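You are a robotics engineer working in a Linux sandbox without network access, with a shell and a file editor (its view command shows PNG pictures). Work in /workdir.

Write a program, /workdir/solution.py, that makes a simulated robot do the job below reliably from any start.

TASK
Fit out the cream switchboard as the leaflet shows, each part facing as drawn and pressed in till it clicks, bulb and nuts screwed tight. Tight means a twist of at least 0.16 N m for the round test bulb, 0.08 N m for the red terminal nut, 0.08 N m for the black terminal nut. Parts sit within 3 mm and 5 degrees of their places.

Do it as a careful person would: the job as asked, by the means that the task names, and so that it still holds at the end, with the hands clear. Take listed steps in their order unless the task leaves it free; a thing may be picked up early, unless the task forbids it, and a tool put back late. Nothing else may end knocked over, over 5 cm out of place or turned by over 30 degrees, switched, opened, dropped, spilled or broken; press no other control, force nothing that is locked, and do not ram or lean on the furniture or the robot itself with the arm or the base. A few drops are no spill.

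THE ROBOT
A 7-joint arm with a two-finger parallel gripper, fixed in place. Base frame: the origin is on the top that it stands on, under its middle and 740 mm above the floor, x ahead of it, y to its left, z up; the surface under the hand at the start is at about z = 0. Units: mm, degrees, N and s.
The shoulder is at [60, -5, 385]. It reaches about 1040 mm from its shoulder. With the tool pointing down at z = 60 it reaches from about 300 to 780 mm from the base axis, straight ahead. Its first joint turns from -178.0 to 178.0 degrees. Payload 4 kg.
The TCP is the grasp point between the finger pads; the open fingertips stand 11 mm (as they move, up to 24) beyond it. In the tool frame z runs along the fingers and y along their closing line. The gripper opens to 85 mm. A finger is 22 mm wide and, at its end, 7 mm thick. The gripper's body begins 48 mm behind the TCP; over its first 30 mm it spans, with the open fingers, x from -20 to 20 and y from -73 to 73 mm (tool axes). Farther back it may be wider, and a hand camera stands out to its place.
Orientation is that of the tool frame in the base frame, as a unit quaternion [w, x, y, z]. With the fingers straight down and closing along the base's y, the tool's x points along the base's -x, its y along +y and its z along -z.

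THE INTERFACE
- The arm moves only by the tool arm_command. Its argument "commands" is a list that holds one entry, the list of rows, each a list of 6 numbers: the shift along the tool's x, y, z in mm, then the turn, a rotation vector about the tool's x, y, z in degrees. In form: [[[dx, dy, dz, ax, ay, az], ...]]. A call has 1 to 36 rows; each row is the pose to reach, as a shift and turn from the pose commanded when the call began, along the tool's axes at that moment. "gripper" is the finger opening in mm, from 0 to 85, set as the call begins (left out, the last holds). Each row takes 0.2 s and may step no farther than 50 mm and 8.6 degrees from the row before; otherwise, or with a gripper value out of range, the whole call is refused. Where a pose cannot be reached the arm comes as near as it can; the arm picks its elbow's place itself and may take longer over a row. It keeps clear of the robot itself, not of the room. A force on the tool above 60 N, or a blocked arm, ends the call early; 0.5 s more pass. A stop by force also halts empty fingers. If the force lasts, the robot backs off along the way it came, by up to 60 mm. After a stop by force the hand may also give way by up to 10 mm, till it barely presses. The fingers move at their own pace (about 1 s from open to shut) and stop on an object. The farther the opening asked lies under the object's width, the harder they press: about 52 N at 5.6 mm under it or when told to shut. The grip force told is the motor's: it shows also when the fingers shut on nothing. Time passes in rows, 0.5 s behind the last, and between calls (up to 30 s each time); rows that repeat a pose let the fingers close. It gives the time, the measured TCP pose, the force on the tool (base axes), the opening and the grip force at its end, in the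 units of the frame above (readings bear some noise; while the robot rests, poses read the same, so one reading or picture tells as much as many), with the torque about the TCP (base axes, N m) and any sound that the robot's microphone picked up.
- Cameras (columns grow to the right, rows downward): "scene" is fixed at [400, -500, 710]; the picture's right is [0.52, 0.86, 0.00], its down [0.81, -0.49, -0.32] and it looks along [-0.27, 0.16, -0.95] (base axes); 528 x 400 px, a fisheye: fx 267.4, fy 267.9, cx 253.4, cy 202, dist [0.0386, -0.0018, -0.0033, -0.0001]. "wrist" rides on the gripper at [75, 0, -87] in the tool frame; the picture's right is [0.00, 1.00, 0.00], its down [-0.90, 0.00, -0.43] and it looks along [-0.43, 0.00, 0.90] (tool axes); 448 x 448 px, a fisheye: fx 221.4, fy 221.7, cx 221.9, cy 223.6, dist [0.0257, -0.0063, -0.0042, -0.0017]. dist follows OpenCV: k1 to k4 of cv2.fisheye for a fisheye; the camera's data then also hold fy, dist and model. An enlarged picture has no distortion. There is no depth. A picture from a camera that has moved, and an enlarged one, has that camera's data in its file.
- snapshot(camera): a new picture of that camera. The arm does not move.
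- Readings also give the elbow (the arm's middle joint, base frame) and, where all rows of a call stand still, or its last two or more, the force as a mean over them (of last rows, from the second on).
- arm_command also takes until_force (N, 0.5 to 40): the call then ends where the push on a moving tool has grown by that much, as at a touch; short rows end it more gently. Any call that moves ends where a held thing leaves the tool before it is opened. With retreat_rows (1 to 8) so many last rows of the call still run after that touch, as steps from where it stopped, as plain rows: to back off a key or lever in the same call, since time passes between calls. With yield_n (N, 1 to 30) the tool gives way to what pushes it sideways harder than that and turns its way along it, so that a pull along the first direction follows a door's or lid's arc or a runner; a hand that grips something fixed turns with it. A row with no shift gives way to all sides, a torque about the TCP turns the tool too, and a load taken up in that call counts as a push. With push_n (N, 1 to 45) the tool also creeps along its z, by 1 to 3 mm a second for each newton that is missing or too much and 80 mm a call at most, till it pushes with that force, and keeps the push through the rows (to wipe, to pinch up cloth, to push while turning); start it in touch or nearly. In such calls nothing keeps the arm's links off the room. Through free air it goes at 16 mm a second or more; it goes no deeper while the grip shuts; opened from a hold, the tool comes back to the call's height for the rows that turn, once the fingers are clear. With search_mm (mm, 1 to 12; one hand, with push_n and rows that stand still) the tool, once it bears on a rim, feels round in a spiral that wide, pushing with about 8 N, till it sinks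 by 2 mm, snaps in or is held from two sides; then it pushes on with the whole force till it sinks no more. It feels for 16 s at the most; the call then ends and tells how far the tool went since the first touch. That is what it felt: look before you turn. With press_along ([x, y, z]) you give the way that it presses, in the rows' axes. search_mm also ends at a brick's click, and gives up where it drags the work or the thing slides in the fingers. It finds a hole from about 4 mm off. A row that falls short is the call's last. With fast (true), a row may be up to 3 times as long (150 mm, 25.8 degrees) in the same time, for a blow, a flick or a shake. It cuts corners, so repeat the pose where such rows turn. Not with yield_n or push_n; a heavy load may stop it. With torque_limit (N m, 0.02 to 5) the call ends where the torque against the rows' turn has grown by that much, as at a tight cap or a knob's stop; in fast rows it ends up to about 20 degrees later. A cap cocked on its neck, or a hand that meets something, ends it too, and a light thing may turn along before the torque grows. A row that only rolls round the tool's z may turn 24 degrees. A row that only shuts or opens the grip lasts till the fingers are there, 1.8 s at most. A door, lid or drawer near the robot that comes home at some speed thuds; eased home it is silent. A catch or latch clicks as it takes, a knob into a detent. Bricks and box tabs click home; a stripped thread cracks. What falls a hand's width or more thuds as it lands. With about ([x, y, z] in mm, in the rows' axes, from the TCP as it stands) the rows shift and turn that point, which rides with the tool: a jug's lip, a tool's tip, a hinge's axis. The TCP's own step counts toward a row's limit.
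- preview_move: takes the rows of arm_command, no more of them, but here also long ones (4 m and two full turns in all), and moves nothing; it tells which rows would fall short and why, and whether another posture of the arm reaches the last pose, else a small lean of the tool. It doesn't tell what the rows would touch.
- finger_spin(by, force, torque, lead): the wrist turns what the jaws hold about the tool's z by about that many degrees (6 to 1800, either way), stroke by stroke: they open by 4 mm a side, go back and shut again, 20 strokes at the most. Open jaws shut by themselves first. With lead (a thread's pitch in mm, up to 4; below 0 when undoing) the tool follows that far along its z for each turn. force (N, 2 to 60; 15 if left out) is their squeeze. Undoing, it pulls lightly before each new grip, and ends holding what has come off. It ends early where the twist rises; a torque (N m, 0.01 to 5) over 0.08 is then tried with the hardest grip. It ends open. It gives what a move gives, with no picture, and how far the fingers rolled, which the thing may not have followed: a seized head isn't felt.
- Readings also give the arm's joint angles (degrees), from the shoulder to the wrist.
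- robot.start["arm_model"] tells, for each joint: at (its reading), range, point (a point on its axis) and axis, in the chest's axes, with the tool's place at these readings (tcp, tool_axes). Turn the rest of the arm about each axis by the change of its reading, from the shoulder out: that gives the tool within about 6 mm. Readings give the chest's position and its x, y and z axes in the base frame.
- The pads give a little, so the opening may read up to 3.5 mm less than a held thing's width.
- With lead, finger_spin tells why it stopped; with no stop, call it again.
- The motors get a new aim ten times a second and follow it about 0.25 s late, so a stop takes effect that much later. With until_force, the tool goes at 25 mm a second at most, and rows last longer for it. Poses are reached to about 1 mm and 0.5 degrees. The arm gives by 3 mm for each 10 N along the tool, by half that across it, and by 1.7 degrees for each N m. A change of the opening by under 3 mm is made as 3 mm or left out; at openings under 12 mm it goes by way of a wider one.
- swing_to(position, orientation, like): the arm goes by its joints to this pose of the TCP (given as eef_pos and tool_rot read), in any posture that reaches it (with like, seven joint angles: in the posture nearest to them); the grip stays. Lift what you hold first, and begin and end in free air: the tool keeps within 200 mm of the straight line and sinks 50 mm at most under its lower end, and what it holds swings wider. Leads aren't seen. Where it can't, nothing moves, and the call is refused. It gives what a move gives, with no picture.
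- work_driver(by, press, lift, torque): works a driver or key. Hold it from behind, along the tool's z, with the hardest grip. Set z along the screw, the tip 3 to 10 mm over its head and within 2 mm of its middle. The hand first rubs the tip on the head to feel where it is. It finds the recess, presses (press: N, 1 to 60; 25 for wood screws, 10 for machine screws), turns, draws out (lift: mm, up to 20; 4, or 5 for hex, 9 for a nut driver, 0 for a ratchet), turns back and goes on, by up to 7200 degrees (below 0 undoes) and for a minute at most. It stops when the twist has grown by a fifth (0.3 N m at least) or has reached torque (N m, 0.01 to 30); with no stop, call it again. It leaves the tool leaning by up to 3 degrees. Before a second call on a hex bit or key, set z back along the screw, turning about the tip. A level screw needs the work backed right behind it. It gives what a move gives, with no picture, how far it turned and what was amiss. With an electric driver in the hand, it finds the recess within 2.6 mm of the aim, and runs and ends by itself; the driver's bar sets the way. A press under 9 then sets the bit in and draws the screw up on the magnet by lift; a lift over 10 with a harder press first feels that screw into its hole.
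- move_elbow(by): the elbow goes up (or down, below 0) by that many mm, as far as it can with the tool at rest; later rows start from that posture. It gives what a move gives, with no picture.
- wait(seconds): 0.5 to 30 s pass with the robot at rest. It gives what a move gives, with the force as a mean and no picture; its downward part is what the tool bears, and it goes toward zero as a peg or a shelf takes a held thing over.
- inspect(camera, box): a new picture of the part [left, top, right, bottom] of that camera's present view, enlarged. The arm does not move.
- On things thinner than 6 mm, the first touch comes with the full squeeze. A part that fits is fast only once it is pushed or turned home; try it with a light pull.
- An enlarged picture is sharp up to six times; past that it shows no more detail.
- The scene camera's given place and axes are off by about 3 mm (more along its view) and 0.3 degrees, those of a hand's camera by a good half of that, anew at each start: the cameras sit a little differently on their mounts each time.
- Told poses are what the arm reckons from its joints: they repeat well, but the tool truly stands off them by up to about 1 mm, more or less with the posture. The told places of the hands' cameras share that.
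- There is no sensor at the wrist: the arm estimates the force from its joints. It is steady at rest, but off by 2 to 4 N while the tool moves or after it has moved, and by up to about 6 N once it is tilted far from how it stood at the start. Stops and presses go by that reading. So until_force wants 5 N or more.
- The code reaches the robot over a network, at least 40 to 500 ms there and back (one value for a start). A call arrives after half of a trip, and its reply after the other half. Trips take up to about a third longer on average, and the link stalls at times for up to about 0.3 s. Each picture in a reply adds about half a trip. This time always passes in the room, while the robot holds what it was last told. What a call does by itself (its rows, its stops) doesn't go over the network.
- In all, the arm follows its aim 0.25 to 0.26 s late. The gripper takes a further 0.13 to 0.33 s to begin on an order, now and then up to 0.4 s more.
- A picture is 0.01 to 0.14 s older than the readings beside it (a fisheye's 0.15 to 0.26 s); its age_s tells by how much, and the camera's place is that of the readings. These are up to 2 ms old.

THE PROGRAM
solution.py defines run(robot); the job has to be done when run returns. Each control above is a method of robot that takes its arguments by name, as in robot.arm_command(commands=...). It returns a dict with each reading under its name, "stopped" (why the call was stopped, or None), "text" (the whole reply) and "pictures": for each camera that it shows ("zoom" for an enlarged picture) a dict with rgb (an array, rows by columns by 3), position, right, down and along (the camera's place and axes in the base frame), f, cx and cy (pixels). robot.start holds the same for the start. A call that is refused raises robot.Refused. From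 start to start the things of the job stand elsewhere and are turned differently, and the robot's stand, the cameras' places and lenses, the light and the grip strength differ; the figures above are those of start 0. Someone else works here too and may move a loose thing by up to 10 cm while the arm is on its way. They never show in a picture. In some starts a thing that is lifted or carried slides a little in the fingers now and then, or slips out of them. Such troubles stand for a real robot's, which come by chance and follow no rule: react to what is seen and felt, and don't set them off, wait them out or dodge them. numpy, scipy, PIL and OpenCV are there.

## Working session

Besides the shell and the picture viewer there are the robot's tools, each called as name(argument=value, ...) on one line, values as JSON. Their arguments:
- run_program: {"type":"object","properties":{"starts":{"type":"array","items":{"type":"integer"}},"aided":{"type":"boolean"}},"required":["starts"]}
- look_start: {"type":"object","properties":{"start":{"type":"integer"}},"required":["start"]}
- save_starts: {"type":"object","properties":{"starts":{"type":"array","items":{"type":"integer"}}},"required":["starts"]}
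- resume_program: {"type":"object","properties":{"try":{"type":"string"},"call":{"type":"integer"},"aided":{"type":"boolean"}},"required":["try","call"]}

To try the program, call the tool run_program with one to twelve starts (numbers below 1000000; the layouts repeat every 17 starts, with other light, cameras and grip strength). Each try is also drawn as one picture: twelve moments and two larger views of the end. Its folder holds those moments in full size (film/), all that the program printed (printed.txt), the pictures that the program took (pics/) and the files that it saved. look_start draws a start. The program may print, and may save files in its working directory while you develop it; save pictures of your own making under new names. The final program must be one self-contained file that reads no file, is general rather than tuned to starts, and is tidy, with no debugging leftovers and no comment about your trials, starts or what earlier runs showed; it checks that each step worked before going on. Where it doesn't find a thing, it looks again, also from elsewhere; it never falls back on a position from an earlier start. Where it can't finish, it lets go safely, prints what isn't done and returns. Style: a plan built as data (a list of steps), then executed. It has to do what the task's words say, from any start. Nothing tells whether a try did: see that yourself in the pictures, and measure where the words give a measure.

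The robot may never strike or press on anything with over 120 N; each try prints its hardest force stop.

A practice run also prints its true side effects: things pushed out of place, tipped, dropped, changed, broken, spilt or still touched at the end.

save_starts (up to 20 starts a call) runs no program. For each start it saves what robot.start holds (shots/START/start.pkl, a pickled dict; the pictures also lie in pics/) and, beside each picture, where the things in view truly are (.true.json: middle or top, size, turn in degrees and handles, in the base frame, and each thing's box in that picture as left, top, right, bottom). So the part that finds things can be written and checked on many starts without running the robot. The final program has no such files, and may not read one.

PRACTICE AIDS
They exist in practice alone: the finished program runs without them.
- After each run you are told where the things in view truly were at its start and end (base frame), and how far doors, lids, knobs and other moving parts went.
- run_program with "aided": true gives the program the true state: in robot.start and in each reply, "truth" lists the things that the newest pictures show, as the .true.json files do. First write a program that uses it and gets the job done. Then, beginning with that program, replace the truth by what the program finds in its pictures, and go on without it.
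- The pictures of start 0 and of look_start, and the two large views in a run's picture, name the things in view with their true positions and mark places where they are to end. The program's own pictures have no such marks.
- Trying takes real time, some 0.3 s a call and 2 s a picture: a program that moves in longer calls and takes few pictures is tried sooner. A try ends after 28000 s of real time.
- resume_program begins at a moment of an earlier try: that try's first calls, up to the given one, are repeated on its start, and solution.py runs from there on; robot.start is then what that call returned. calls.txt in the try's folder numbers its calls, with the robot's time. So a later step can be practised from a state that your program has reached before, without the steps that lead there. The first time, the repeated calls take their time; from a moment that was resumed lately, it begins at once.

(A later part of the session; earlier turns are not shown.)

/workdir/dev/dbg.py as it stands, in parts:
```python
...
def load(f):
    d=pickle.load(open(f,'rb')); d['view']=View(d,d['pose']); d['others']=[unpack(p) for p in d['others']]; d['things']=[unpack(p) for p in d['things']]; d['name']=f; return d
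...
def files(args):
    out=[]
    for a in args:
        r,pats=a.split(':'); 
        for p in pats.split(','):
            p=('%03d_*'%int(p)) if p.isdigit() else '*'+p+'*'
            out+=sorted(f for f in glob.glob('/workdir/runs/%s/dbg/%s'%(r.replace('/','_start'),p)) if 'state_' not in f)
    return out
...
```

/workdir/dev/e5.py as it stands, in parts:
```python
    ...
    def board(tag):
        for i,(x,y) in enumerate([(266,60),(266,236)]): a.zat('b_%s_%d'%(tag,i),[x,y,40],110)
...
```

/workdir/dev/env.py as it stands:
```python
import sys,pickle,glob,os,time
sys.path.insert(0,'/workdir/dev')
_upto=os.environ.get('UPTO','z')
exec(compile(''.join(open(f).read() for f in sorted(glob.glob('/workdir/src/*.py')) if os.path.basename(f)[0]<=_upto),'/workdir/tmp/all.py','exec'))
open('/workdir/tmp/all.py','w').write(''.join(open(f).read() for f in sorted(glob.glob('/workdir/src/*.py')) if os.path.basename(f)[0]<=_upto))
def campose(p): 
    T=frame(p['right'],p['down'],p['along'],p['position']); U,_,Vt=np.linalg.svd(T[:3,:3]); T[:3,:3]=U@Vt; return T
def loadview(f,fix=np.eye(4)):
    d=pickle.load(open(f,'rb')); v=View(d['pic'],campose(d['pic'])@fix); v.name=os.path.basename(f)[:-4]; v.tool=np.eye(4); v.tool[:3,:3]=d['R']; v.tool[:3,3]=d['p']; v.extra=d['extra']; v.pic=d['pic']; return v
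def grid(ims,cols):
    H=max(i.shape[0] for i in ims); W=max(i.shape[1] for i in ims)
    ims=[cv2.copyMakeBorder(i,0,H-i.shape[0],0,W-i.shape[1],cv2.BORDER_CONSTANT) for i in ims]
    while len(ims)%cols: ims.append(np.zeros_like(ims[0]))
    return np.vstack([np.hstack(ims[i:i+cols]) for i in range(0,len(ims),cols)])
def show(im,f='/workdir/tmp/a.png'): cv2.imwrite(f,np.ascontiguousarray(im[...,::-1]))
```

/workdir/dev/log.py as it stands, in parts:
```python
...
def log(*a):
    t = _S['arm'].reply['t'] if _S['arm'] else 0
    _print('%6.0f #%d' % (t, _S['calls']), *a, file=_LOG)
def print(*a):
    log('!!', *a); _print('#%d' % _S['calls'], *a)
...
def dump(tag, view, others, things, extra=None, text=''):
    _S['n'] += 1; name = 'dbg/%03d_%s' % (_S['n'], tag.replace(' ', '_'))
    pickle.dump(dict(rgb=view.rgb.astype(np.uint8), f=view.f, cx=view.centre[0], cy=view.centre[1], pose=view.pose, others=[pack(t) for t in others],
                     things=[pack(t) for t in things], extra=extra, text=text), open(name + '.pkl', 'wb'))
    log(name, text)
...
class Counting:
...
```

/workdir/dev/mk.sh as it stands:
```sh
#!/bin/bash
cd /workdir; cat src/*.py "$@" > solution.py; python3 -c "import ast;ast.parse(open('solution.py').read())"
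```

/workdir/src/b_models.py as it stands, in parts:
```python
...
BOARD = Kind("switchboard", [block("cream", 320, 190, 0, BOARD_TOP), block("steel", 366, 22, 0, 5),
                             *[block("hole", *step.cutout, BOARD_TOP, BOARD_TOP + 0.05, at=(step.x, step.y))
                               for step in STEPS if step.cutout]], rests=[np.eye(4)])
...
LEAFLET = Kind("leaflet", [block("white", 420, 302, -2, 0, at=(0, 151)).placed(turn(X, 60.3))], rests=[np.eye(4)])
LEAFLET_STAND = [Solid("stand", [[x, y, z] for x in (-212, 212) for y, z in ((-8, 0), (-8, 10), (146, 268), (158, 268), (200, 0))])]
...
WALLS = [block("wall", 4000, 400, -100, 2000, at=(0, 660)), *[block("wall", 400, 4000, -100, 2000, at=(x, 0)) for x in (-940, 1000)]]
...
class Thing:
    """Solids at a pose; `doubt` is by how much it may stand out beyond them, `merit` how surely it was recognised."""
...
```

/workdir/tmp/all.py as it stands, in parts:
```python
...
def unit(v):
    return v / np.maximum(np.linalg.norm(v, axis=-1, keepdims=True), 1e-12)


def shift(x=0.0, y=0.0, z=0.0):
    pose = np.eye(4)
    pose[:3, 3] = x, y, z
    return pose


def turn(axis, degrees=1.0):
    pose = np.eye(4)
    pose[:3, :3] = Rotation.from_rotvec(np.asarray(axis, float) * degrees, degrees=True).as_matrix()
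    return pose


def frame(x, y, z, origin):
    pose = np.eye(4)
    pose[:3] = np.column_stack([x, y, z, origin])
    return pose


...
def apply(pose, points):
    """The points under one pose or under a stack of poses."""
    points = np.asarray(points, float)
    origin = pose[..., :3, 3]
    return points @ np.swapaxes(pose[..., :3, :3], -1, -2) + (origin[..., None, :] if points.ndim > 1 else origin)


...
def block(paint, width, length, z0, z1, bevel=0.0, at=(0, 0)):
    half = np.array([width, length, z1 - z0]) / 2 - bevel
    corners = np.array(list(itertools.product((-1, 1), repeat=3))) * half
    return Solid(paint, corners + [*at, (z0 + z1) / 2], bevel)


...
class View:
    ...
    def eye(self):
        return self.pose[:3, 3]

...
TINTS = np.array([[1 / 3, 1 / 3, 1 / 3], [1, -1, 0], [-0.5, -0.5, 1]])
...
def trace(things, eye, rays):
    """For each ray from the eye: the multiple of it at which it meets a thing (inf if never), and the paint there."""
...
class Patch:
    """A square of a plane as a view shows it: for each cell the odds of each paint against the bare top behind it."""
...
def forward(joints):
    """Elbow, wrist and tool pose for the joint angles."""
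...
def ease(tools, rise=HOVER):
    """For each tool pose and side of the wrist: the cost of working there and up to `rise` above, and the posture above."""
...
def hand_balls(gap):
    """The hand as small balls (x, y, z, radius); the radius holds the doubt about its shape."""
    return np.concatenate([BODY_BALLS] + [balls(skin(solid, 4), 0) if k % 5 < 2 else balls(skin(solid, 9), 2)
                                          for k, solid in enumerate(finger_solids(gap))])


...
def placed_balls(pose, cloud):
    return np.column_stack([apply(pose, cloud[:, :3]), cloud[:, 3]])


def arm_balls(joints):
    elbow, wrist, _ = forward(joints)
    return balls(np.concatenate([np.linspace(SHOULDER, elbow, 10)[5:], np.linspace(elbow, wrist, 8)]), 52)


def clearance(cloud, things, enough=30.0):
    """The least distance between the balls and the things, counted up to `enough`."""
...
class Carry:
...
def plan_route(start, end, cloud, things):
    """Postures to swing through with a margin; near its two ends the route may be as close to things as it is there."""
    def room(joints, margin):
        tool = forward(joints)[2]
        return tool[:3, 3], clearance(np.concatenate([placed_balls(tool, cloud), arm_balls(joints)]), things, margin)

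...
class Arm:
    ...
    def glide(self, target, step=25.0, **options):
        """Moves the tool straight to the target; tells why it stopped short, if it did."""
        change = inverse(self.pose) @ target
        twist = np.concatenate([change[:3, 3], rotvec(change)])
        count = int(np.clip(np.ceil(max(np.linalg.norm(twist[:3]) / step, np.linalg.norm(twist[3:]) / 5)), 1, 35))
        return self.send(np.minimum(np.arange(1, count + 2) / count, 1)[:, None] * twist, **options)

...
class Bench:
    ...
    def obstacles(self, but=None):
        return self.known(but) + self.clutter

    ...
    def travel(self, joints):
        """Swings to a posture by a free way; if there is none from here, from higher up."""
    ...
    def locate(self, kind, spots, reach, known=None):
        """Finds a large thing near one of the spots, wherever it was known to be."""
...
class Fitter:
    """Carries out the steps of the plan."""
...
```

```bash
cd /workdir && cat src/d_plan.py; cat dev/lg.sh; cat dev/dbg.py
```

```text
# ---------------------------------------------------------------------------------------------------------------------
# Kinematics and planning
# ---------------------------------------------------------------------------------------------------------------------

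SHOULDER = np.array([60.0, 0.0, 385.0])
UPPER_ARM, FOREARM, WRIST_TO_TCP = 420.8, 314.4, 309.5
JOINT_LOW = np.array([-175, -126, -175, 2, -175, -117, -175.0])
JOINT_HIGH = np.array([112, 126, 175, 145, 175, 117, 175.0])  # The first joint keeps the arm this side of the post.
UPRIGHT_ARM = np.array([0, 0, 0, 100, 0, 80, 0.0])
SWIVELS = np.array([0, -15, 15, -30, 30.0])
STEEPEST_TILT = 68.0
HOVER = 60.0


def about(axis, radians):
    """Turns about the y (1) or z (2) axis, for an array of angles."""
    i, j = (axis + 1) % 3, (axis + 2) % 3
    turns = np.zeros(np.shape(radians) + (3, 3))
    turns[..., axis, axis] = 1
    turns[..., i, i] = turns[..., j, j] = np.cos(radians)
    turns[..., j, i], turns[..., i, j] = np.sin(radians), -np.sin(radians)
    return turns


def forward(joints):
    """Elbow, wrist and tool pose for the joint angles."""
    q = np.radians(joints)
    upper = about(2, q[0]) @ about(1, q[1])
    fore = upper @ about(2, -q[2]) @ about(1, q[3])
    hand = fore @ about(2, -q[4]) @ about(1, q[5]) @ about(2, np.pi - q[6])
    elbow = SHOULDER + UPPER_ARM * upper[:, 2]
    wrist = elbow + FOREARM * fore[:, 2]
    return elbow, wrist, frame(*hand.T, wrist + WRIST_TO_TCP * hand[:, 2])


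def postures(tools):
    """Joint angles for each tool pose: one set for each swivel of the elbow and each side of the wrist."""
    reach = (tools[:, :3, 3] - WRIST_TO_TCP * tools[:, :3, 2] - SHOULDER)[:, None]
    distance = np.linalg.norm(reach, axis=-1, keepdims=True)
    along = (distance ** 2 + UPPER_ARM ** 2 - FOREARM ** 2) / (2 * distance)
    side = unit(np.cross(Z, reach))
    swivel = np.radians(SWIVELS)[:, None]
    outward = np.cos(swivel) * np.cross(unit(reach), side) + np.sin(swivel) * side
    elbow = along * unit(reach) + np.sqrt(np.maximum(UPPER_ARM ** 2 - along ** 2, 0)) * outward
    q1, q2 = np.arctan2(elbow[..., 1], elbow[..., 0]), np.arccos(np.clip(elbow[..., 2] / UPPER_ARM, -1, 1))
    back = np.sum(elbow[..., :2] * reach[..., :2], -1) < 0
    q1, q2 = q1 - np.pi * np.sign(q1) * back, np.where(back, -q2, q2)
    upper = about(2, q1) @ about(1, q2)
    fore = np.einsum("...ji,...j->...i", upper, reach - elbow)
    q3 = -np.arctan2(fore[..., 1], fore[..., 0])
    bend = (distance[..., 0] ** 2 - UPPER_ARM ** 2 - FOREARM ** 2) / (2 * UPPER_ARM * FOREARM)
    q4 = np.arccos(np.clip(bend, -1, 1)) + 0 * q1
    hand = np.swapaxes(upper @ about(2, -q3) @ about(1, q4), -1, -2) @ tools[:, None, :3, :3]
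    q5, q6 = -np.arctan2(hand[..., 1, 2], hand[..., 0, 2]), np.arccos(np.clip(hand[..., 2, 2], -1, 1))
    q7 = -np.arctan2(-hand[..., 2, 1], hand[..., 2, 0])
    sides = [np.stack([q1, q2, q3, q4, q5 + flip, q6 * np.cos(flip), q7 + flip], -1) for flip in (0, np.pi)]
    return (np.degrees(np.concatenate(sides, 1)) + 180) % 360 - 180


def strain(joints):
    """A cost for each posture of `postures`; it grows near limits and singular postures and is infinite beyond."""
    margin = np.minimum(joints - JOINT_LOW, JOINT_HIGH - joints)
    wanted = np.array([20, 15, 20, 6, 30, 12, 30])
    cost = 3 * np.sum(np.maximum(1 - margin / wanted, 0) ** 2, -1) + np.abs(np.tile(SWIVELS, 2)) / 25
    cost += 0.5 * np.maximum(1 - np.abs(joints[..., 5]) / 15, 0) + 2 * np.maximum(1 - joints[..., 3] / 45, 0)
    return np.where(np.all(margin > wanted / 4, -1) & (joints[..., 3] > 15), cost, np.inf)


def ease(tools, rise=HOVER):
    """For each tool pose and side of the wrist: the cost of working there and up to `rise` above, and the posture above."""
    levels = np.array([postures(shift(z=z) @ tools) for z in (0, rise / 2, rise)])
    jump = np.abs(np.diff(levels, axis=0)).max((0, -1))
    cost = (strain(levels).max(0) + np.where(jump < 45, jump / 45, np.inf)).reshape(len(tools), 2, len(SWIVELS))
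    best = cost.argmin(2) + (0, len(SWIVELS))
    return cost.min(2), levels[-1, np.arange(len(tools))[:, None], best]


def skin(solid, pitch):
    """Points on the surface of a solid, about `pitch` apart."""
    points = [solid.points]
    for corners in solid.points[ConvexHull(solid.points).simplices]:
        steps = int(np.linalg.norm(corners - np.roll(corners, 1, 0), axis=1).max() / pitch) + 1
        weights = [(i, j, steps - i - j) for i in range(steps + 1) for j in range(steps + 1 - i)]
        points.append(np.array(weights) @ corners / steps)
    points = np.concatenate(points)
    return points[np.unique(np.floor(points / pitch * 1.3), axis=0, return_index=True)[1]]


def balls(points, radius):
    return np.column_stack([points, np.full(len(points), radius)])


BODY_BALLS = np.concatenate([balls(skin(solid, 14), 4) for solid in PALM + CAMERA_MOUNT])


@functools.lru_cache(None)
def hand_balls(gap):
    """The hand as small balls (x, y, z, radius); the radius holds the doubt about its shape."""
    return np.concatenate([BODY_BALLS] + [balls(skin(solid, 4), 0) if k % 5 < 2 else balls(skin(solid, 9), 2)
                                          for k, solid in enumerate(finger_solids(gap))])


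def load_balls(gap, held):
    """The hand with what it holds, if anything."""
    return np.concatenate([hand_balls(round(gap))] + ([balls(held.corners, 3)] if held else []))


def placed_balls(pose, cloud):
    return np.column_stack([apply(pose, cloud[:, :3]), cloud[:, 3]])


def arm_balls(joints):
    elbow, wrist, _ = forward(joints)
    return balls(np.concatenate([np.linspace(SHOULDER, elbow, 10)[5:], np.linspace(elbow, wrist, 8)]), 52)


def clearance(cloud, things, enough=30.0):
    """The least distance between the balls and the things, counted up to `enough`."""
    least = enough
    for thing in things:
        low, high = thing.bounds()
        reach = cloud[:, 3:] + least
        near = cloud[np.all((cloud[:, :3] > low - reach) & (cloud[:, :3] < high + reach), 1)]
        if len(near):
            local = apply(inverse(thing.pose), near[:, :3])
            for solid in thing.bulk():
                outside = (local @ solid.planes[:, :3].T + solid.planes[:, 3]).max(1)
                least = min(least, (outside - near[:, 3]).min() - thing.doubt)
    return least


@dataclass
class Hold:
    """A way to hold a part: the tool's pose in the part's frame, and the part's width between the pads."""
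    tool: np.ndarray
    width: float
    cost: float

    @property
    def opening(self):
        return min(round(self.width) + 9, 85)


UPRIGHT_HOLDS = [(0, 0)]
SQUARE_HOLDS = [(lean, 0) for lean in range(0, 360, 6)]
SKEW_HOLDS = [(lean, skew) for lean in range(0, 360, 12) for skew in (-26, -18, -10, 10, 18, 26)]


def holds(kind, sources, goals, floors, slants):
    """The firm holds in which the hand stays over both floors with the part at a source and at a goal.

    Each slant is a lean about the closing line, and a skew of that line against the faces that it grips.
    """
    ends = [(np.unique(poses[:, 2].round(3), axis=0), floor) for poses, floor in zip((sources, goals), floors)]
    found = []
    for grip, (lean, skew) in itertools.product(kind.grips, slants):
        patch = apply(inverse(turn(Y, 180 + lean)), np.insert(grip.patch, 1, 0, axis=1))[:, [0, 2]]
        middle = patch.mean(0)
        axes = grip.axes @ turn(Y, 180 + lean) @ moved(np.eye(4), np.array([0, 0, 0, skew, 0, 0]), middle[1] * Z)
        if any((rows[:, :3] @ axes[:3, 2]).min() > -np.cos(np.radians(STEEPEST_TILT)) for rows, _ in ends):
            continue
        short = grip.width / 2 * abs(np.sin(np.radians(skew)))
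        aside = 0 if slants is UPRIGHT_HOLDS else 9
        tips = lattice((middle[0] - aside, patch[:, 1].min()), (middle[0] + aside, patch[:, 1].max() + 9), 1.0)
        inside = np.minimum(11 - np.abs(patch[:, 0] - tips[:, :1]), tips[:, 1:] - short - patch[:, 1])
        cover = np.clip(inside - 0.5, 0, 1.5) / 1.5
        area = np.maximum(cover.sum(1), 1e-6)
        off_centre = np.linalg.norm(cover @ patch / area[:, None] - middle, axis=1)
        cost = 1.2 * np.sqrt(min(len(patch), 170) / area) + off_centre / 6 + np.abs(tips[:, 0] - middle[0]) / 12
        cost += np.maximum(3 - inside.max(1), 0)
        for rows, floor in ends:
            steepest = rows[(rows[:, :3] @ axes[:3, 2]).argmin()] @ axes
            room = (tips @ steepest[[0, 2]] + steepest[3] - floor
                    - 11 * abs(steepest[0]) - (grip.width / 2 + 12) * abs(steepest[1]))
            cost += np.where(room > 1.2, 0.4 * np.maximum(3 - room, 0), np.inf)
        deepest = tips[cost.argmin(), 1]
        for limit in (np.inf, deepest - 2.5):
            limited = np.where(tips[:, 1] < limit, cost, np.inf)
            k = limited.argmin()
            if limited[k] < 6:
                tool = axes @ shift(tips[k, 0], 0, tips[k, 1] - finger_tip(grip.width))
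                found += [Hold(tool @ turn(Z, spin), grip.width + abs(skew) / 10, limited[k] + abs(skew) / 10) for spin in (0, 180)]
    return found


@dataclass
class Stand:
    """A pose of the tool at work, the pose of the part there, and the arm's posture when it hovers above."""
    tool: np.ndarray
    part: np.ndarray
    joints: np.ndarray
    cost: float


def crowding(tool, joints, opening, things):
    """A cost for how near the hand and the arm come to things when the hand goes down to this pose."""
    cloud = hand_balls(opening)
    room = min(clearance(placed_balls(tool, cloud), things, 10),
               clearance(placed_balls(shift(z=HOVER / 2) @ tool, BODY_BALLS), things, 10),
               clearance(arm_balls(joints), things, 10))
    return 6 / room - 0.6 if room > 0.7 else np.inf


def stands(options, poses):
    """For each hold, the ways to stand at one of the part's poses, not yet checked for room."""
    tools = poses[None] @ np.array([hold.tool for hold in options])[:, None]
    tilt = np.degrees(np.arccos(np.clip(-tools[..., 2, 2], -1, 1)))
    level = tilt < STEEPEST_TILT + 0.5
    cost, joints = np.full(tilt.shape + (2,), np.inf), np.zeros(tilt.shape + (2, 7))
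    cost[level], joints[level] = ease(tools[level])
    cost += (tilt[..., None] / 60) ** 2
    return [[Stand(tools[h, k], poses[k], joints[h, k, side], cost[h, k, side]) for k, side in np.argwhere(np.isfinite(cost[h]))]
            for h in range(len(options))]


def roomiest(candidates, near, opening, things, limit=14.0):
    """The best of the stands once their room and their way from a posture count, if it costs less than the limit."""
    best = None
    ways = [np.abs(stand.joints - near).max() / 150 for stand in candidates]
    for cost, stand in sorted(((stand.cost + way, stand) for stand, way in zip(candidates, ways)), key=lambda pair: pair[0]):
        if cost >= limit:
            break
        cost += crowding(stand.tool, stand.joints, opening, things)
        if cost < limit:
            best, limit = replace(stand, cost=cost), cost
    return best


@dataclass
class Carry:
    hold: Hold
    pick: Stand
    put: Stand


def plan_carry(kind, pose, goals, floors, things, slants, limit=15.0):
    """The best way to take a part from its pose to one of the goals in one hold."""
    sources = pose @ kind.spins
    options = holds(kind, sources, goals, floors, slants)
    if not options:
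        return None
    trials = [(hold, picks, puts, min(pick.cost for pick in picks), min(put.cost for put in puts))
              for hold, picks, puts in zip(options, stands(options, sources), stands(options, goals)) if picks and puts]
    found = []
    for hold, picks, puts, least_pick, least_put in sorted(trials, key=lambda trial: trial[0].cost + sum(trial[3:])):
        if hold.cost + least_pick + least_put >= limit - 0.5:
            break
        near = min(puts, key=lambda put: put.cost).joints if len(goals) <= ROUND else UPRIGHT_ARM
        pick = roomiest(picks, near, hold.opening, things, limit - hold.cost - least_put)
        put = pick and roomiest(puts, pick.joints, hold.opening, things, limit - hold.cost - pick.cost)
        if put:
            limit = hold.cost + pick.cost + put.cost
            found.append(Carry(hold, pick, put))
    for carry in found[:-3:-1]:
        cloud = load_balls(carry.hold.width, Thing(kind.solids, inverse(carry.hold.tool), kind=kind))
        if plan_route(carry.pick.joints, carry.put.joints, cloud, things) is not None:
            return carry
    return None


def ways_out(joints):
    """Chains of postures that lead from this one into free air: straight up, then with the arm raised or upright."""
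    tool = forward(joints)[2]
    chain = [joints]
    for rise in (50, 120, 200):
        options = postures((shift(z=rise) @ tool)[None])[0]
        jump = np.where(np.isfinite(strain(options)), np.abs(options - chain[-1]).max(1), np.inf)
        if jump.min() > 45:
            break
        chain.append(options[jump.argmin()])
    bearing = np.clip(np.degrees(np.arctan2(*(tool[:3, 3] - SHOULDER)[1::-1])), -125, 85)
    raised = np.array([bearing, -10, 0, 90, *joints[4:]])
    upright = np.array([bearing, *UPRIGHT_ARM[1:6], joints[6]])
    chains = [chain[:k + 1] for k in range(len(chain))]
    return chains + [way + [way[-1] + share * (goal - way[-1])] for way in (chains[0], chains[-1])
                     for goal, share in ((raised, 0.25), (raised, 0.55), (raised, 1), (upright, 1))]


def plan_route(start, end, cloud, things):
    """Postures to swing through with a margin; near its two ends the route may be as close to things as it is there."""
    def room(joints, margin):
        tool = forward(joints)[2]
        return tool[:3, 3], clearance(np.concatenate([placed_balls(tool, cloud), arm_balls(joints)]), things, margin)

    ends = [room(joints, 30) for joints in (start, end)]

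    @functools.lru_cache(None)
    def fits(joints, margin):
        place, there = room(np.array(joints), margin)
        return there >= min(margin, *(at_end - 1 + np.linalg.norm(place - spot) / 8 for spot, at_end in ends))

    @functools.lru_cache(None)
    def free(a, b, margin):
        path = np.linspace(a, b, int(np.abs(np.subtract(a, b)).max() / 3) + 3)[1:-1]
        return all(fits(tuple(joints), margin) for offset in (2, 0, 3, 1) for joints in path[offset::4])

    routes = [list(map(tuple, out + back[::-1])) for out in ways_out(start) for back in ways_out(end)]
    routes.sort(key=lambda route: np.sum(np.abs(np.diff(route, axis=0)).max(1) + 15))
    for margin, route in itertools.product((24, 10), routes):
        if all(fits(joints, margin) for joints in route) and all(free(a, b, margin) for a, b in zip(route, route[1:])):
            return np.array(route[1:])
    return None
#!/bin/bash
# lg.sh RUN/START from to [extra egrep -v]
d=/workdir/runs/${1/\//_start}
grep -v -E "_tile|_rec |_board |${4:-zzzz}" $d/log.txt | sed -e "s/heard None | stopped in row .*FORCE.*/touch/; s/arm_command //; s/ {}$//; s/heard None//; s/dbg\///; s/{'until_force': /uf/; s/{'push_n': /push/" | awk -v a=$2 -v b=$3 '$1>=a && $1<=b' | tr -s ' ' | cut -c1-${W:-170}
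from env import *
_ALL = {k.name: k for k in KINDS + [BOARD, RACK, LEAFLET]}
def unpack(p):
    k = _ALL[p[0]] if isinstance(p[0], str) else None
    return Thing(k.solids if k else [Solid(*s) for s in p[0]], p[1], p[2], k, p[3])
def load(f):
    d=pickle.load(open(f,'rb')); d['view']=View(d,d['pose']); d['others']=[unpack(p) for p in d['others']]; d['things']=[unpack(p) for p in d['things']]; d['name']=f; return d
def dots(th,v,others=(),im=None,k=1,col=(0,255,0),sp=4):
    if im is None: im=cv2.resize(v.rgb.astype(np.uint8),None,fx=k,fy=k,interpolation=cv2.INTER_CUBIC)
    for p in outline(th,v,others,sp)[1]:
        q=np.round((p+.5)*k-.5).astype(int); cv2.circle(im,(int(q[0]),int(q[1])),0 if k<=.8 else 1,col,-1)
    return im
def pic(d,k=1.0,things=None):
    v=d['view']; im=cv2.resize((255*(v.rgb/255)**.8).astype(np.uint8),None,fx=k,fy=k,interpolation=cv2.INTER_AREA if k<1 else cv2.INTER_CUBIC)
    th=d['things'] if things is None else things
    if th: dots(th[-1],v,d['others'],im,k)
    n=d['name'].split('/'); cv2.putText(im,n[-3][:3]+'/'+n[-3][9:]+' '+n[-1][:-4],(2,11),0,.38,(255,255,0),1)
    import re; cv2.putText(im,re.sub(r'\[.*?\]','',d['text'])[:48],(2,im.shape[0]-4),0,.38,(255,255,0),1)
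    return im
def files(args):
    out=[]
    for a in args:
        r,pats=a.split(':'); 
        for p in pats.split(','):
            p=('%03d_*'%int(p)) if p.isdigit() else '*'+p+'*'
            out+=sorted(f for f in glob.glob('/workdir/runs/%s/dbg/%s'%(r.replace('/','_start'),p)) if 'state_' not in f)
    return out
if __name__=='__main__':
    cols,k=int(sys.argv[1]),float(sys.argv[2])
    show(grid([pic(load(f),k) for f in files(sys.argv[3:])],cols))
class FakeArm: pass
def state(run,tag):
    d=pickle.load(open('/workdir/runs/%s/dbg/state_%s.pkl'%(run.replace('/','_start'),tag),'rb')); a=FakeArm(); a.joints=d['joints']; a.pose=forward(a.joints)[2]; a.gap=85; a.mount_error=d['mount_error']; b=Bench(a)
    b.room, b.loose, b.clutter = ([unpack(p) for p in d[k]] for k in ('room', 'loose', 'clutter'))
    b.board, b.rack, b.bare = unpack(d['board']), unpack(d['rack']), d['bare']; b.fitted = {STEPS[k]: unpack(p) for k, p in d['fitted'].items()}
    f=Fitter.__new__(Fitter); f.arm=a; f.bench=b; f.fast=set(); f.hold=None
    return f
```

```bash
cd /workdir && export OMP_NUM_THREADS=1 OPENBLAS_NUM_THREADS=1; grep -h "confirm_fan" runs/030_start4/log.txt | head -3; grep -h "confirm_fan" runs/030_start5/log.txt | head -3; cd dev; n4=$(grep -m1 -o "dbg/[0-9]*_confirm_fan" ../runs/030_start4/log.txt | grep -o "[0-9]*"); n5=$(grep -m1 -o "dbg/[0-9]*_confirm_fan" ../runs/030_start5/log.txt | grep -o "[0-9]*"); python3 dbg.py 2 1.0 030/4:$n4 030/5:$n5; grep -h "_rec fan" ../runs/030_start[45]/log.txt | head -4; for s in 4 5 7 8 9; do grep -h "confirm" ../runs/030_start$s/log.txt | grep -v "confirm_fan" | awk '{print $0}' | sed -e 's/.*confirm_[a-z_]* //' | sed -e 's/\[[^]]*\]//' | cut -c1-70 | sort -t e -k2 | awk '/BAD/ || / e0\.[0-6]/'; done
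```

```text
   196 #127 dbg/066_confirm_fan_regulator fan regulator r0 [468.3 -40.5  18.7] p-0.59 e0.85 s1.00 x0.10 BAD d [-0.  -0.2  0.2] [-0.3  0.1 -0.1]
   226 #145 dbg/076_confirm_fan_regulator fan regulator r0 [468.3 -40.9  18.6] p-0.62 e0.84 s1.00 x0.11 BAD d [ 0.1 -0.3  0.1] [-0.1  0.  -0.1]
   255 #163 dbg/086_confirm_fan_regulator fan regulator r0 [468.3 -40.6  18.8] p-0.63 e0.86 s1.00 x0.12 BAD d [0.1 0.2 0.3] [-0.3  0.  -0.1]
   179 #130 dbg/062_confirm_fan_regulator fan regulator r0 [ 349.6 -209.    18.7] p-0.51 e0.85 s1.00 x0.24 BAD d [-0.1  0.2  0.2] [ 0.9 -0.1  0.1]
   208 #152 dbg/075_confirm_fan_regulator fan regulator r0 [ 350.1 -209.3   18.9] p-0.50 e0.88 s1.00 x0.22 BAD d [-0.   0.2  0.4] [ 0.6 -0.   0.1]
   237 #174 dbg/088_confirm_fan_regulator fan regulator r0 [ 350.  -208.9   18.8] p-0.40 e0.87 s1.00 x0.23 BAD d [0.1 0.7 0.3] [ 0.7 -0.1  0.1]
   103 #64 dbg/023_rec fan regulator r0 [468.3 -40.3  18.5] p0.85 e0.97 s1.00 x0.00 ok
   206 #136 dbg/071_rec fan regulator r0 [468.2 -40.6  18.5] p0.87 e0.95 s1.00 x0.00 ok
   235 #154 dbg/081_rec fan regulator r0 [468.2 -40.8  18.5] p0.87 e0.95 s1.00 x0.00 ok
   264 #172 dbg/091_rec fan regulator r0 [467.9 -40.5  18.5] p0.87 e0.95 s1.00 x0.00 ok
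piano switch r2  p0.76 e0.62 s1.00 x0.00 ok d [-0.2  0.   0.1] [0.2 0.
piano switch r2  p0.73 e0.64 s1.00 x0.00 ok d [7.7 4.5 0. ] [0.4 0.2 0
piano switch r2  p0.75 e0.69 s1.00 x0.03 ok d [-0.1 -0.4  0.1] [ 0.1 -
```

View /workdir/tmp/a.png

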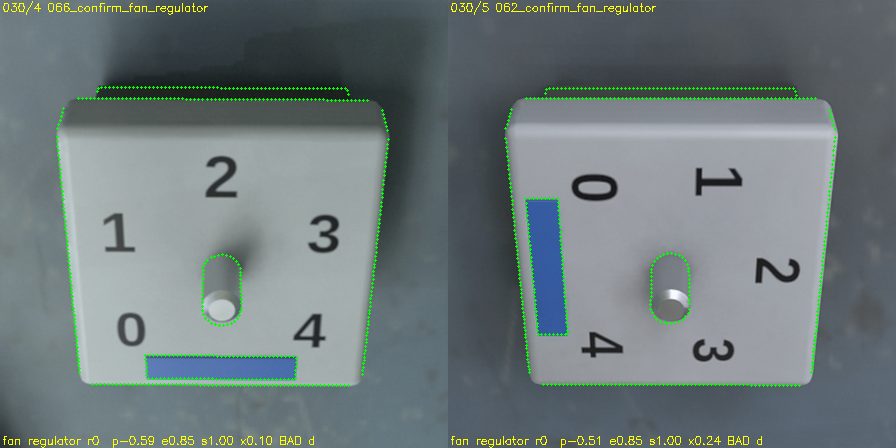

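```bash
cd /workdir/dev && export OMP_NUM_THREADS=1 OPENBLAS_NUM_THREADS=1; cat env.py ed.py; cat > t6.py <<'E'
from dbg import *
for f in files(['030/4:66','030/5:62']):
    d=load(f); part=d['things'][0]; view=d['view']
    toward = unit(view.eye - part.middle); side = unit(np.cross(toward, view.pose[:3, 1]))
    plane = frame(side, np.cross(toward, side), toward, part.middle + part.kind.radius * toward)
    p=Patch(view,d['others'],plane,part.kind.radius+12,.6)
    col=np.log(p.rgb+6)@TINTS.T
    hit=np.isfinite(trace([part],view.eye,p.rays)[0]).reshape(p.open.shape)
    plain=p.open&(col[...,2]-col[...,1]>.07)
    print('part',np.median(col[hit&p.open],0),'table',np.median(col[~hit&p.open],0),'usual',np.median(col[plain],0),(plain&hit).sum(),(plain&~hit).sum())
E
python3 t6.py; cd ..; W=200 dev/lg.sh 030/4 0 9999 | grep -B12 -A6 "black terminal: swing" | cut -c1-200
```

```text
import sys,pickle,glob,os,time
sys.path.insert(0,'/workdir/dev')
_upto=os.environ.get('UPTO','z')
exec(compile(''.join(open(f).read() for f in sorted(glob.glob('/workdir/src/*.py')) if os.path.basename(f)[0]<=_upto),'/workdir/tmp/all.py','exec'))
open('/workdir/tmp/all.py','w').write(''.join(open(f).read() for f in sorted(glob.glob('/workdir/src/*.py')) if os.path.basename(f)[0]<=_upto))
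def campose(p): 
    T=frame(p['right'],p['down'],p['along'],p['position']); U,_,Vt=np.linalg.svd(T[:3,:3]); T[:3,:3]=U@Vt; return T
def loadview(f,fix=np.eye(4)):
    d=pickle.load(open(f,'rb')); v=View(d['pic'],campose(d['pic'])@fix); v.name=os.path.basename(f)[:-4]; v.tool=np.eye(4); v.tool[:3,:3]=d['R']; v.tool[:3,3]=d['p']; v.extra=d['extra']; v.pic=d['pic']; return v
def grid(ims,cols):
    H=max(i.shape[0] for i in ims); W=max(i.shape[1] for i in ims)
    ims=[cv2.copyMakeBorder(i,0,H-i.shape[0],0,W-i.shape[1],cv2.BORDER_CONSTANT) for i in ims]
    while len(ims)%cols: ims.append(np.zeros_like(ims[0]))
    return np.vstack([np.hstack(ims[i:i+cols]) for i in range(0,len(ims),cols)])
def show(im,f='/workdir/tmp/a.png'): cv2.imwrite(f,np.ascontiguousarray(im[...,::-1]))
def sub(f,a,b):
    f='/workdir/src/'+[x for x in __import__('os').listdir('/workdir/src') if x.startswith(f)][0] if len(f)==1 else f
    s=open(f).read(); assert s.count(a)==1,(f,s.count(a),a); open(f,'w').write(s.replace(a,b))
def between(f,a,b,new):
    f='/workdir/src/'+[x for x in __import__('os').listdir('/workdir/src') if x.startswith(f)][0] if len(f)==1 else f
    s=open(f).read(); i=s.index(a); j=s.index(b,i) if b else len(s); open(f,'w').write(s[:i]+new+s[j:])
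part [ 5.02080266 -0.07340002  0.03419828] table [ 4.57502826 -0.16039538  0.12555587] usual [ 4.68181181 -0.11273479  0.06675148] 4761 4060
part [ 4.98119752 -0.0317812   0.06125116] table [ 4.30353276 -0.10659623  0.13260496] usual [ 4.47074842 -0.06101751  0.09132171] 4598 4103
 781 #494 plan black terminal 48 w20 hold 2.4 pick 1.1 (18) put 1.2 (18) at [ 458. -233. 10.] 3.2s
 794 #498 travel to [502. 615. 92.] [ 49. 71. -2. 44. -12. 51. 45.]
 796 #501 241_confirm_black_terminal black terminal r2 [502.5 620.4 10. ] p0.64 e0.74 s1.00 x0.00 ok d [ 0.2 -0.6 0. ] [-0.3 0. -0. ]
 817 #510 travel to [ 457. -236. 91.] [-44. 49. -2. 101. -28. 37. 126.]
 819 #513 242_hand_black_terminal e0.94 d(tool) [ 0.3 -0.1 1. ] [-0.1 -1.7 0.2] gap 20.0
 824 #517 243_hand_black_terminal e0.90 d(tool) [-0. 0.5 -0. ] [-0. -0. 0.] gap 20.0
 826 #518 target [ 456. -236.3 33.4] at [ 456.6 -236.4 39.1] rot [ 0.3 -0.1 0.2]
 826 #519 uf5} [456.1, -236.7, 34.1] F [-0.4, -1.7, 2.0] gap 20.0 touch
 827 #520 uf5} [456.4, -236.7, 34.1] F [-0.3, -1.9, 1.5] gap 20.0 touch
 831 #522 plan black terminal 48 w20 hold 2.5 pick 1.4 (30) put 1.8 (60) at [-20. 320. 14.] 9.1s
 848 #525 travel to [ 466. -218. 90.] [-10. 54. 0. 97. 39. 48. 38.]
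 850 #528 244_confirm_black_terminal black terminal r2 [ 460.1 -230.6 10. ] p0.14 e0.85 s1.00 x0.00 ok d [ 0.1 -0.6 -0. ] [-0.5 0.3 0. ]
 874 #542 !! black terminal: swing_to was refused (it found no way there; nothing moved)
 879 #547 !! Putting a part down: swing_to was refused (it found no way there; nothing moved)
 886 #550 travel to [ 0. 319. 91.] [ 57. 65. 0. 115. 123. -60. -0.]
 894 #554 plan black terminal 4 w20 hold 1.9 pick 1.3 (0) put 1.4 (0) at [286. 336. 45.] 0.9s
 903 #558 travel to [-20. 320. 102.] [ 87. 41. -23. 128. 50. 20. -62.]
 906 #561 245_confirm_black_terminal black terminal r0 [-20.4 319.5 17.9] p0.44 e0.85 s1.00 x0.00 ok d [-0.4 -0.5 -0.1] [0.5 0. 0.1]
 918 #567 travel to [287. 335. 133.] [ 56. 38. -0. 114. 1. 28. -57.]
```

```bash
cd /workdir && sed -n 528,552p runs/030_start4/calls.txt | cut -c1-260; for s in 4 5 7 8 9; do echo == $s; grep -c -i refus runs/030_start$s/calls.txt; done; ls runs/030_start4
```

```text
528 850.3 s inspect
529 851.9 s arm_command
530 855.1 s arm_command
531 856.4 s arm_command
532 858.3 s arm_command
533 862.5 s swing_to
534 864.8 s swing_to
535 867.8 s swing_to
536 869.9 s swing_to
537 871.6 s swing_to
538 874.5 s swing_to
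539 876.9 s arm_command
540 878.6 s swing_to
541 880.9 s arm_command
542 883.7 s swing_to
543 886.0 s swing_to
544 887.0 s arm_command
545 891.1 s arm_command
546 892.4 s arm_command
547 894.2 s arm_command
548 896.0 s arm_command
549 897.4 s swing_to
550 900.3 s swing_to
551 903.2 s swing_to
552 904.3 s arm_command
== 4
0
== 5
0
== 7
0
== 8
0
== 9
0
calls.txt
dbg
film
film.png
log.txt
pics
printed.txt
solution.py
```

```bash
cd /workdir && for s in 5 7 8; do W=170 dev/lg.sh 030/$s 0 9999 "uf|target|_hand_" | grep -B4 -A2 "swing_to was refused" ; echo; done
```

```text
 720 #539 goal shift [-0.52 0.08 0.44] [-0. -0. 0.02]
 720 #540 281_seat_white_socket e0.88 h 0.8
 720 #540 ===== 3 bulb holder
 720 #540 plan bulb holder 4 w50 hold 2.7 pick 0.8 (6) put 1.3 (6) at [311. 222. 45.] 0.6s
 727 #548 !! bulb holder: swing_to was refused (it found no way there; nothing moved)
 729 #549 plan bulb holder 4 w50 hold 2.7 pick 0.8 (6) put 1.3 (6) at [311. 222. 45.] 0.6s
 732 #551 travel to [ 50. 286. 98.] [ 89. 38. -1. 131. -2. 16. -12.]

 1668 #1044 ===== 14 fuse carrier
 1668 #1044 plan fuse carrier 48 w46 hold 2.5 pick 1.3 (30) put 2.0 (60) at [ 450. -210. 10.] 6.6s
 1684 #1048 travel to [227. 495. 89.] [87. 58. -1. 86. 38. 52. 46.]
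 1686 #1051 261_confirm_fuse_carrier fuse carrier r2 [241.4 490.4 10.3] p0.72 e0.99 s1.00 x0.00 ok d [0.1 0.5 0.3] [-0.1 -0.6 -0. ]
 1702 #1060 !! fuse carrier: swing_to was refused (it found no way there; nothing moved)
 1721 #1068 travel to [ 490. -166. 88.] [-54. 68. -1. 92. 122. -68. -19.]
 1729 #1072 plan fuse carrier 2 w20 hold 2.0 pick 0.5 (6) put 1.2 (6) at [216. 221. 59.] 1.1s
--
 1819 #1128 uf5} [224.9, 428.6, 29.4] F [-0.8, -0.6, 1.0] gap 44.0 touch
 1823 #1130 plan night lamp 48 w44 hold 1.3 pick 1.6 (42) put 1.6 (48) at [ 450. -210. 14.] 4.5s
 1835 #1133 travel to [214. 433. 88.] [92. 62. -1. 86. 40. 64. 30.]
 1838 #1136 271_confirm_night_lamp night lamp r2 [220.9 430.6 20.7] p0.75 e0.92 s1.00 x0.01 ok d [0.9 0.6 0.7] [ 0.4 0.5 -0.1]
 1854 #1145 !! night lamp: swing_to was refused (it found no way there; nothing moved)
 1872 #1150 travel to [ 492. -154. 93.] [-50. 57. -1. 122. 80. -47. -0.]
 1873 #1152 uf5} [492.3, -153.6, 31.9] F [1.4, -1.1, 3.4] gap 44.0 touch

 708 #375 ===== 5 red terminal
 708 #375 plan red terminal 48 w20 hold 2.2 pick 2.9 (30) put 2.7 (60) at [ 150. -380. 14.] 8.9s
 726 #378 travel to [604. 193. 89.] [27. 79. -0. 32. 15. 96. 28.]
 728 #381 124_confirm_red_terminal red terminal r2 [597.9 185.5 10.1] p0.83 e0.86 s1.00 x0.01 ok d [-1.5 -0.3 0.1] [-0.2 -0.1 -0.7]
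 761 #396 !! red terminal: swing_to was refused (it found no way there; nothing moved)
 770 #399 travel to [ -10. -379. 87.] [ -62. 66. 1. 106. -122. -63. 8.]
 771 #401 uf5} [-8.8, -380.1, 31.3] F [0.4, 0.2, -0.2] gap 19.8 touch
--
 985 #508 travel to [ 155. -388. 88.] [-73. 51. 1. 97. 4. 49. 10.]
 997 #517 uf5} [153.0, -388.6, 29.1] F [-0.4, 0.6, 0.1] gap 54.1 touch
 998 #518 uf5} [152.9, -388.7, 29.1] F [-0.6, 0.2, 0.1] gap 54.1 touch
 1004 #520 plan piano switch 48 w54 hold 2.5 pick 3.2 (36) put 2.8 (54) at [ -30. -380. 14.] 3.8s
 1017 #527 !! piano switch: swing_to was refused (it found no way there; nothing moved)
 1020 #528 plan piano switch 48 w54 hold 2.5 pick 3.2 (36) put 2.8 (54) at [ -30. -380. 14.] 3.8s
 1041 #534 travel to [ 158. -394. 87.] [ -87. 68. -32. 75. -149. -84. -12.]
```

```bash
cd /workdir && cat > dev/x_swing.py <<'E'

def run(robot):
    robot=Counting(robot); f=Fitter(robot); b=f.bench; arm=f.arm; data=[]
    rng=np.random.default_rng(int(abs(arm.pose[0,3]*10+arm.pose[1,3])))
    b.clutter = [Thing([block("unseen", 4000, 4000, 0, 300)], np.eye(4))]
    arm.glide(shift(z=max(420 - arm.pose[2, 3], 0)) @ arm.pose, gripper=30)
    b.board = b.locate(BOARD, [apply(turn(Z, bearing), 340 * X) for bearing in (10, -30, 50, -70, 90)], 190)
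    b.room.append(Thing(WALLS, b.board.pose))
    leaflet = b.locate(LEAFLET, apply(b.board.pose, [[0, 200, 0], [-200, 200, 0], [200, 200, 0]]), 130)
    b.room.append(Thing(LEAFLET_STAND, leaflet.pose, 6.0))
    b.clutter = [Thing([block("unseen", 4000, 4000, 0, 62)], np.eye(4))]
    call=arm.call
    def logged(control,**k):
        if control!='swing_to': return call(control,**k)
        j0=arm.joints.copy()
        try: r=call(control,**k)
        except Setback as s:
            data.append((j0,np.array(k['like']),None,str(s))); raise
        data.append((j0,np.array(k['like']),np.array(r['joint angles']),r['stopped'])); return r
    arm.call=logged
    n=0
    while arm.reply['t']<700:
        r,a=rng.uniform(250,720),rng.uniform(-110,100)
        T=shift(60+r*np.cos(np.radians(a)),r*np.sin(np.radians(a)),35)@turn(Z,rng.uniform(0,360))@turn(Y,180+rng.choice([0,10,30,50,60,66]))@turn(Z,rng.choice([0,180]))
        c,j=ease(T[None]); k=rng.integers(2)
        if not c[0,k]<3: continue
        j=j[0,k]
        if clearance(np.concatenate([placed_balls(forward(j)[2],hand_balls(30)),arm_balls(j)]),b.obstacles())<10: continue
        if plan_route(arm.joints,j,hand_balls(30),b.obstacles()) is None: continue
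        try: b.travel(j); n+=1
        except Setback as s: log('FAIL',s,arm.joints,j.round())
    pickle.dump(data,open('swings.pkl','wb')); print(n,len(data),sum(d[2] is None for d in data))
E
dev/mk.sh dev/log.py dev/x_swing.py
```

```text
(no output)
```

run_program(starts=[4,5,8,9], aided=true)

```text
start 4: the program ran to its end; ended at 715 s after 257 calls; force stops 0; side effects: none; picture: runs/031_start4/film.png
truly, at the start (base frame, mm): red terminal middle [69.0, 618.0, 10.0], turned 52.0 degrees; black terminal middle [502.0, 620.0, 10.0], turned -92.0 degrees; bulb holder middle [204.0, 435.0, 22.0], turned -109.0 degrees; white socket middle [409.0, 196.0, 15.0], turned -20.0 degrees; black socket middle [286.0, -331.0, 15.0], turned 67.0 degrees; fan regulator middle [468.0, -41.0, 19.0], turned -3.0 degrees; main switch middle [258.0, 682.0, 16.0], turned -179.0 degrees; fuse base middle [65.0, 412.0, 14.0], turned 91.0 degrees; pilot lamp middle [112.0, 542.0, 12.0], turned -111.0 degrees; piano switch middle [162.0, -29.0, 12.0], turned 31.0 degrees; piano switch middle [394.0, 48.0, 12.0], turned -128.0 degrees; piano switch middle [250.0, -201.0, 12.0], turned 61.0 degrees; piano switch middle [399.0, -108.0, 12.0], turned 14.0 degrees; fuse carrier middle [419.0, 275.0, 10.0], turned 79.0 degrees; regulator knob middle [215.0, -121.0, 9.0], turned 129.0 degrees; red terminal nut middle [270.0, -1.0, 10.0], turned 146.0 degrees
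truly, at the end (base frame, mm): red terminal middle [69.0, 618.0, 10.0], turned 52.0 degrees; black terminal middle [502.0, 620.0, 10.0], turned -92.0 degrees; bulb holder middle [204.0, 435.0, 22.0], turned -109.0 degrees; white socket middle [409.0, 196.0, 15.0], turned -20.0 degrees; black socket middle [286.0, -331.0, 15.0], turned 67.0 degrees; fan regulator middle [468.0, -41.0, 19.0], turned -3.0 degrees; main switch middle [258.0, 682.0, 16.0], turned -179.0 degrees; fuse base middle [65.0, 412.0, 14.0], turned 91.0 degrees; pilot lamp middle [112.0, 542.0, 12.0], turned -111.0 degrees; piano switch middle [162.0, -29.0, 12.0], turned 31.0 degrees; piano switch middle [394.0, 48.0, 12.0], turned -128.0 degrees; piano switch middle [250.0, -201.0, 12.0], turned 61.0 degrees; piano switch middle [399.0, -108.0, 12.0], turned 14.0 degrees; fuse carrier middle [419.0, 275.0, 10.0], turned 79.0 degrees; regulator knob middle [215.0, -121.0, 9.0], turned 129.0 degrees; red terminal nut middle [270.0, -1.0, 10.0], turned 146.0 degrees
#257 42 247 9

start 5: the program ran to its end; ended at 715 s after 284 calls; force stops 0; side effects: none; picture: runs/031_start5/film.png
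truly, at the start (base frame, mm): red terminal middle [115.0, 432.0, 10.0], turned -148.0 degrees; black terminal middle [387.0, 219.0, 10.0], turned 26.0 degrees; bulb holder middle [49.0, 284.0, 22.0], turned -14.0 degrees; white socket middle [402.0, 3.0, 15.0], turned 13.0 degrees; black socket middle [324.0, -83.0, 15.0], turned 86.0 degrees; fan regulator middle [350.0, -210.0, 19.0], turned 80.0 degrees; main switch middle [275.0, 383.0, 16.0], turned 83.0 degrees; fuse base middle [262.0, 482.0, 14.0], turned 26.0 degrees; pilot lamp middle [523.0, 406.0, 12.0], turned -47.0 degrees; piano switch middle [446.0, -213.0, 12.0], turned -163.0 degrees; piano switch middle [168.0, -129.0, 12.0], turned -162.0 degrees; piano switch middle [317.0, -299.0, 12.0], turned 82.0 degrees; piano switch middle [186.0, -298.0, 12.0], turned 159.0 degrees; fuse carrier middle [488.0, 542.0, 10.0], turned 131.0 degrees; regulator knob middle [244.0, -109.0, 9.0], turned 144.0 degrees; red terminal nut middle [459.0, 136.0, 10.0], turned -11.0 degrees
truly, at the end (base frame, mm): red terminal middle [115.0, 432.0, 10.0], turned -148.0 degrees; black terminal middle [387.0, 219.0, 10.0], turned 26.0 degrees; white socket middle [402.0, 3.0, 15.0], turned 13.0 degrees; black socket middle [324.0, -83.0, 15.0], turned 86.0 degrees; fan regulator middle [350.0, -210.0, 19.0], turned 80.0 degrees; main switch middle [275.0, 383.0, 16.0], turned 83.0 degrees; fuse base middle [262.0, 482.0, 14.0], turned 26.0 degrees; pilot lamp middle [523.0, 406.0, 12.0], turned -47.0 degrees; piano switch middle [446.0, -213.0, 12.0], turned -163.0 degrees; piano switch middle [168.0, -129.0, 12.0], turned -162.0 degrees; piano switch middle [317.0, -299.0, 12.0], turned 82.0 degrees; piano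 switch middle [186.0, -298.0, 12.0], turned 159.0 degrees; fuse carrier middle [488.0, 542.0, 10.0], turned 131.0 degrees; regulator knob middle [244.0, -109.0, 9.0], turned 144.0 degrees; red terminal nut middle [459.0, 136.0, 10.0], turned -11.0 degrees; black terminal nut middle [422.0, -106.0, 10.0], turned -30.0 degrees
#284 38 274 32

start 8: the program ran to its end; ended at 710 s after 225 calls; force stops 0; side effects: none; picture: runs/031_start8/film.png
truly, at the start (base frame, mm): red terminal middle [598.0, 184.0, 10.0], turned -122.0 degrees; black terminal middle [649.0, -31.0, 10.0], turned 36.0 degrees; bulb holder middle [448.0, 99.0, 22.0], turned -40.0 degrees; white socket middle [217.0, -383.0, 15.0], turned -35.0 degrees; black socket middle [22.0, -256.0, 15.0], turned -67.0 degrees; fan regulator middle [-75.0, -405.0, 19.0], turned 110.0 degrees; main switch middle [409.0, 192.0, 16.0], turned -44.0 degrees; fuse base middle [746.0, 53.0, 14.0], turned 31.0 degrees; pilot lamp middle [556.0, 227.0, 12.0], turned -80.0 degrees; piano switch middle [137.0, -174.0, 12.0], turned -141.0 degrees; piano switch middle [329.0, -302.0, 12.0], turned -58.0 degrees; piano switch middle [53.0, -158.0, 12.0], turned -42.0 degrees; piano switch middle [168.0, -259.0, 12.0], turned 126.0 degrees; fuse carrier middle [532.0, -100.0, 10.0], turned 45.0 degrees; regulator knob middle [399.0, -229.0, 9.0], turned -144.0 degrees; red terminal nut middle [67.0, -460.0, 10.0], turned -104.0 degrees
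truly, at the end (base frame, mm): red terminal middle [598.0, 184.0, 10.0], turned -122.0 degrees; black terminal middle [649.0, -31.0, 10.0], turned 36.0 degrees; bulb holder middle [448.0, 99.0, 22.0], turned -40.0 degrees; white socket middle [217.0, -383.0, 15.0], turned -35.0 degrees; black socket middle [22.0, -256.0, 15.0], turned -67.0 degrees; fan regulator middle [-75.0, -405.0, 19.0], turned 110.0 degrees; main switch middle [409.0, 192.0, 16.0], turned -44.0 degrees; fuse base middle [746.0, 53.0, 14.0], turned 31.0 degrees; pilot lamp middle [556.0, 227.0, 12.0], turned -80.0 degrees; piano switch middle [137.0, -174.0, 12.0], turned -141.0 degrees; piano switch middle [329.0, -302.0, 12.0], turned -58.0 degrees; piano switch middle [53.0, -158.0, 12.0], turned -42.0 degrees; piano switch middle [168.0, -259.0, 12.0], turned 126.0 degrees; fuse carrier middle [532.0, -100.0, 10.0], turned 45.0 degrees; regulator knob middle [399.0, -229.0, 9.0], turned -144.0 degrees; red terminal nut middle [67.0, -460.0, 10.0], turned -104.0 degrees
#225 37 215 22

start 9: the program ran to its end; ended at 708 s after 255 calls; force stops 0; side effects: none; picture: runs/031_start9/film.png
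truly, at the start (base frame, mm): red terminal middle [438.0, 83.0, 10.0], turned -110.0 degrees; black terminal middle [275.0, 159.0, 10.0], turned -148.0 degrees; bulb holder middle [696.0, -100.0, 22.0], turned -155.0 degrees; white socket middle [327.0, -307.0, 15.0], turned -179.0 degrees; black socket middle [180.0, -317.0, 15.0], turned 97.0 degrees; fan regulator middle [110.0, -433.0, 19.0], turned 179.0 degrees; main switch middle [474.0, 335.0, 16.0], turned 108.0 degrees; fuse base middle [473.0, -91.0, 14.0], turned -123.0 degrees; pilot lamp middle [345.0, 230.0, 12.0], turned -161.0 degrees; piano switch middle [69.0, -150.0, 16.0], turned -145.0 degrees; piano switch middle [61.0, -234.0, 12.0], turned -175.0 degrees; piano switch middle [-88.0, -300.0, 12.0], turned 155.0 degrees; piano switch middle [49.0, -365.0, 12.0], turned 56.0 degrees; fuse carrier middle [449.0, -181.0, 10.0], turned 170.0 degrees; regulator knob middle [335.0, -502.0, 9.0], turned 10.0 degrees; red terminal nut middle [426.0, -250.0, 10.0], turned 94.0 degrees
truly, at the end (base frame, mm): red terminal middle [438.0, 83.0, 10.0], turned -110.0 degrees; bulb holder middle [696.0, -100.0, 22.0], turned -155.0 degrees; white socket middle [327.0, -307.0, 15.0], turned -179.0 degrees; black socket middle [180.0, -317.0, 15.0], turned 97.0 degrees; fan regulator middle [110.0, -433.0, 19.0], turned 179.0 degrees; main switch middle [474.0, 335.0, 16.0], turned 108.0 degrees; fuse base middle [473.0, -91.0, 14.0], turned -123.0 degrees; pilot lamp middle [345.0, 230.0, 12.0], turned -161.0 degrees; piano switch middle [69.0, -150.0, 16.0], turned -145.0 degrees; piano switch middle [61.0, -234.0, 12.0], turned -175.0 degrees; piano switch middle [-88.0, -300.0, 12.0], turned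 155.0 degrees; piano switch middle [49.0, -365.0, 12.0], turned 56.0 degrees; fuse carrier middle [449.0, -181.0, 10.0], turned 170.0 degrees; regulator knob middle [335.0, -502.0, 9.0], turned 10.0 degrees; red terminal nut middle [426.0, -250.0, 10.0], turned 94.0 degrees; black terminal nut middle [371.0, -227.0, 10.0], turned -46.0 degrees
#255 41 245 12
```

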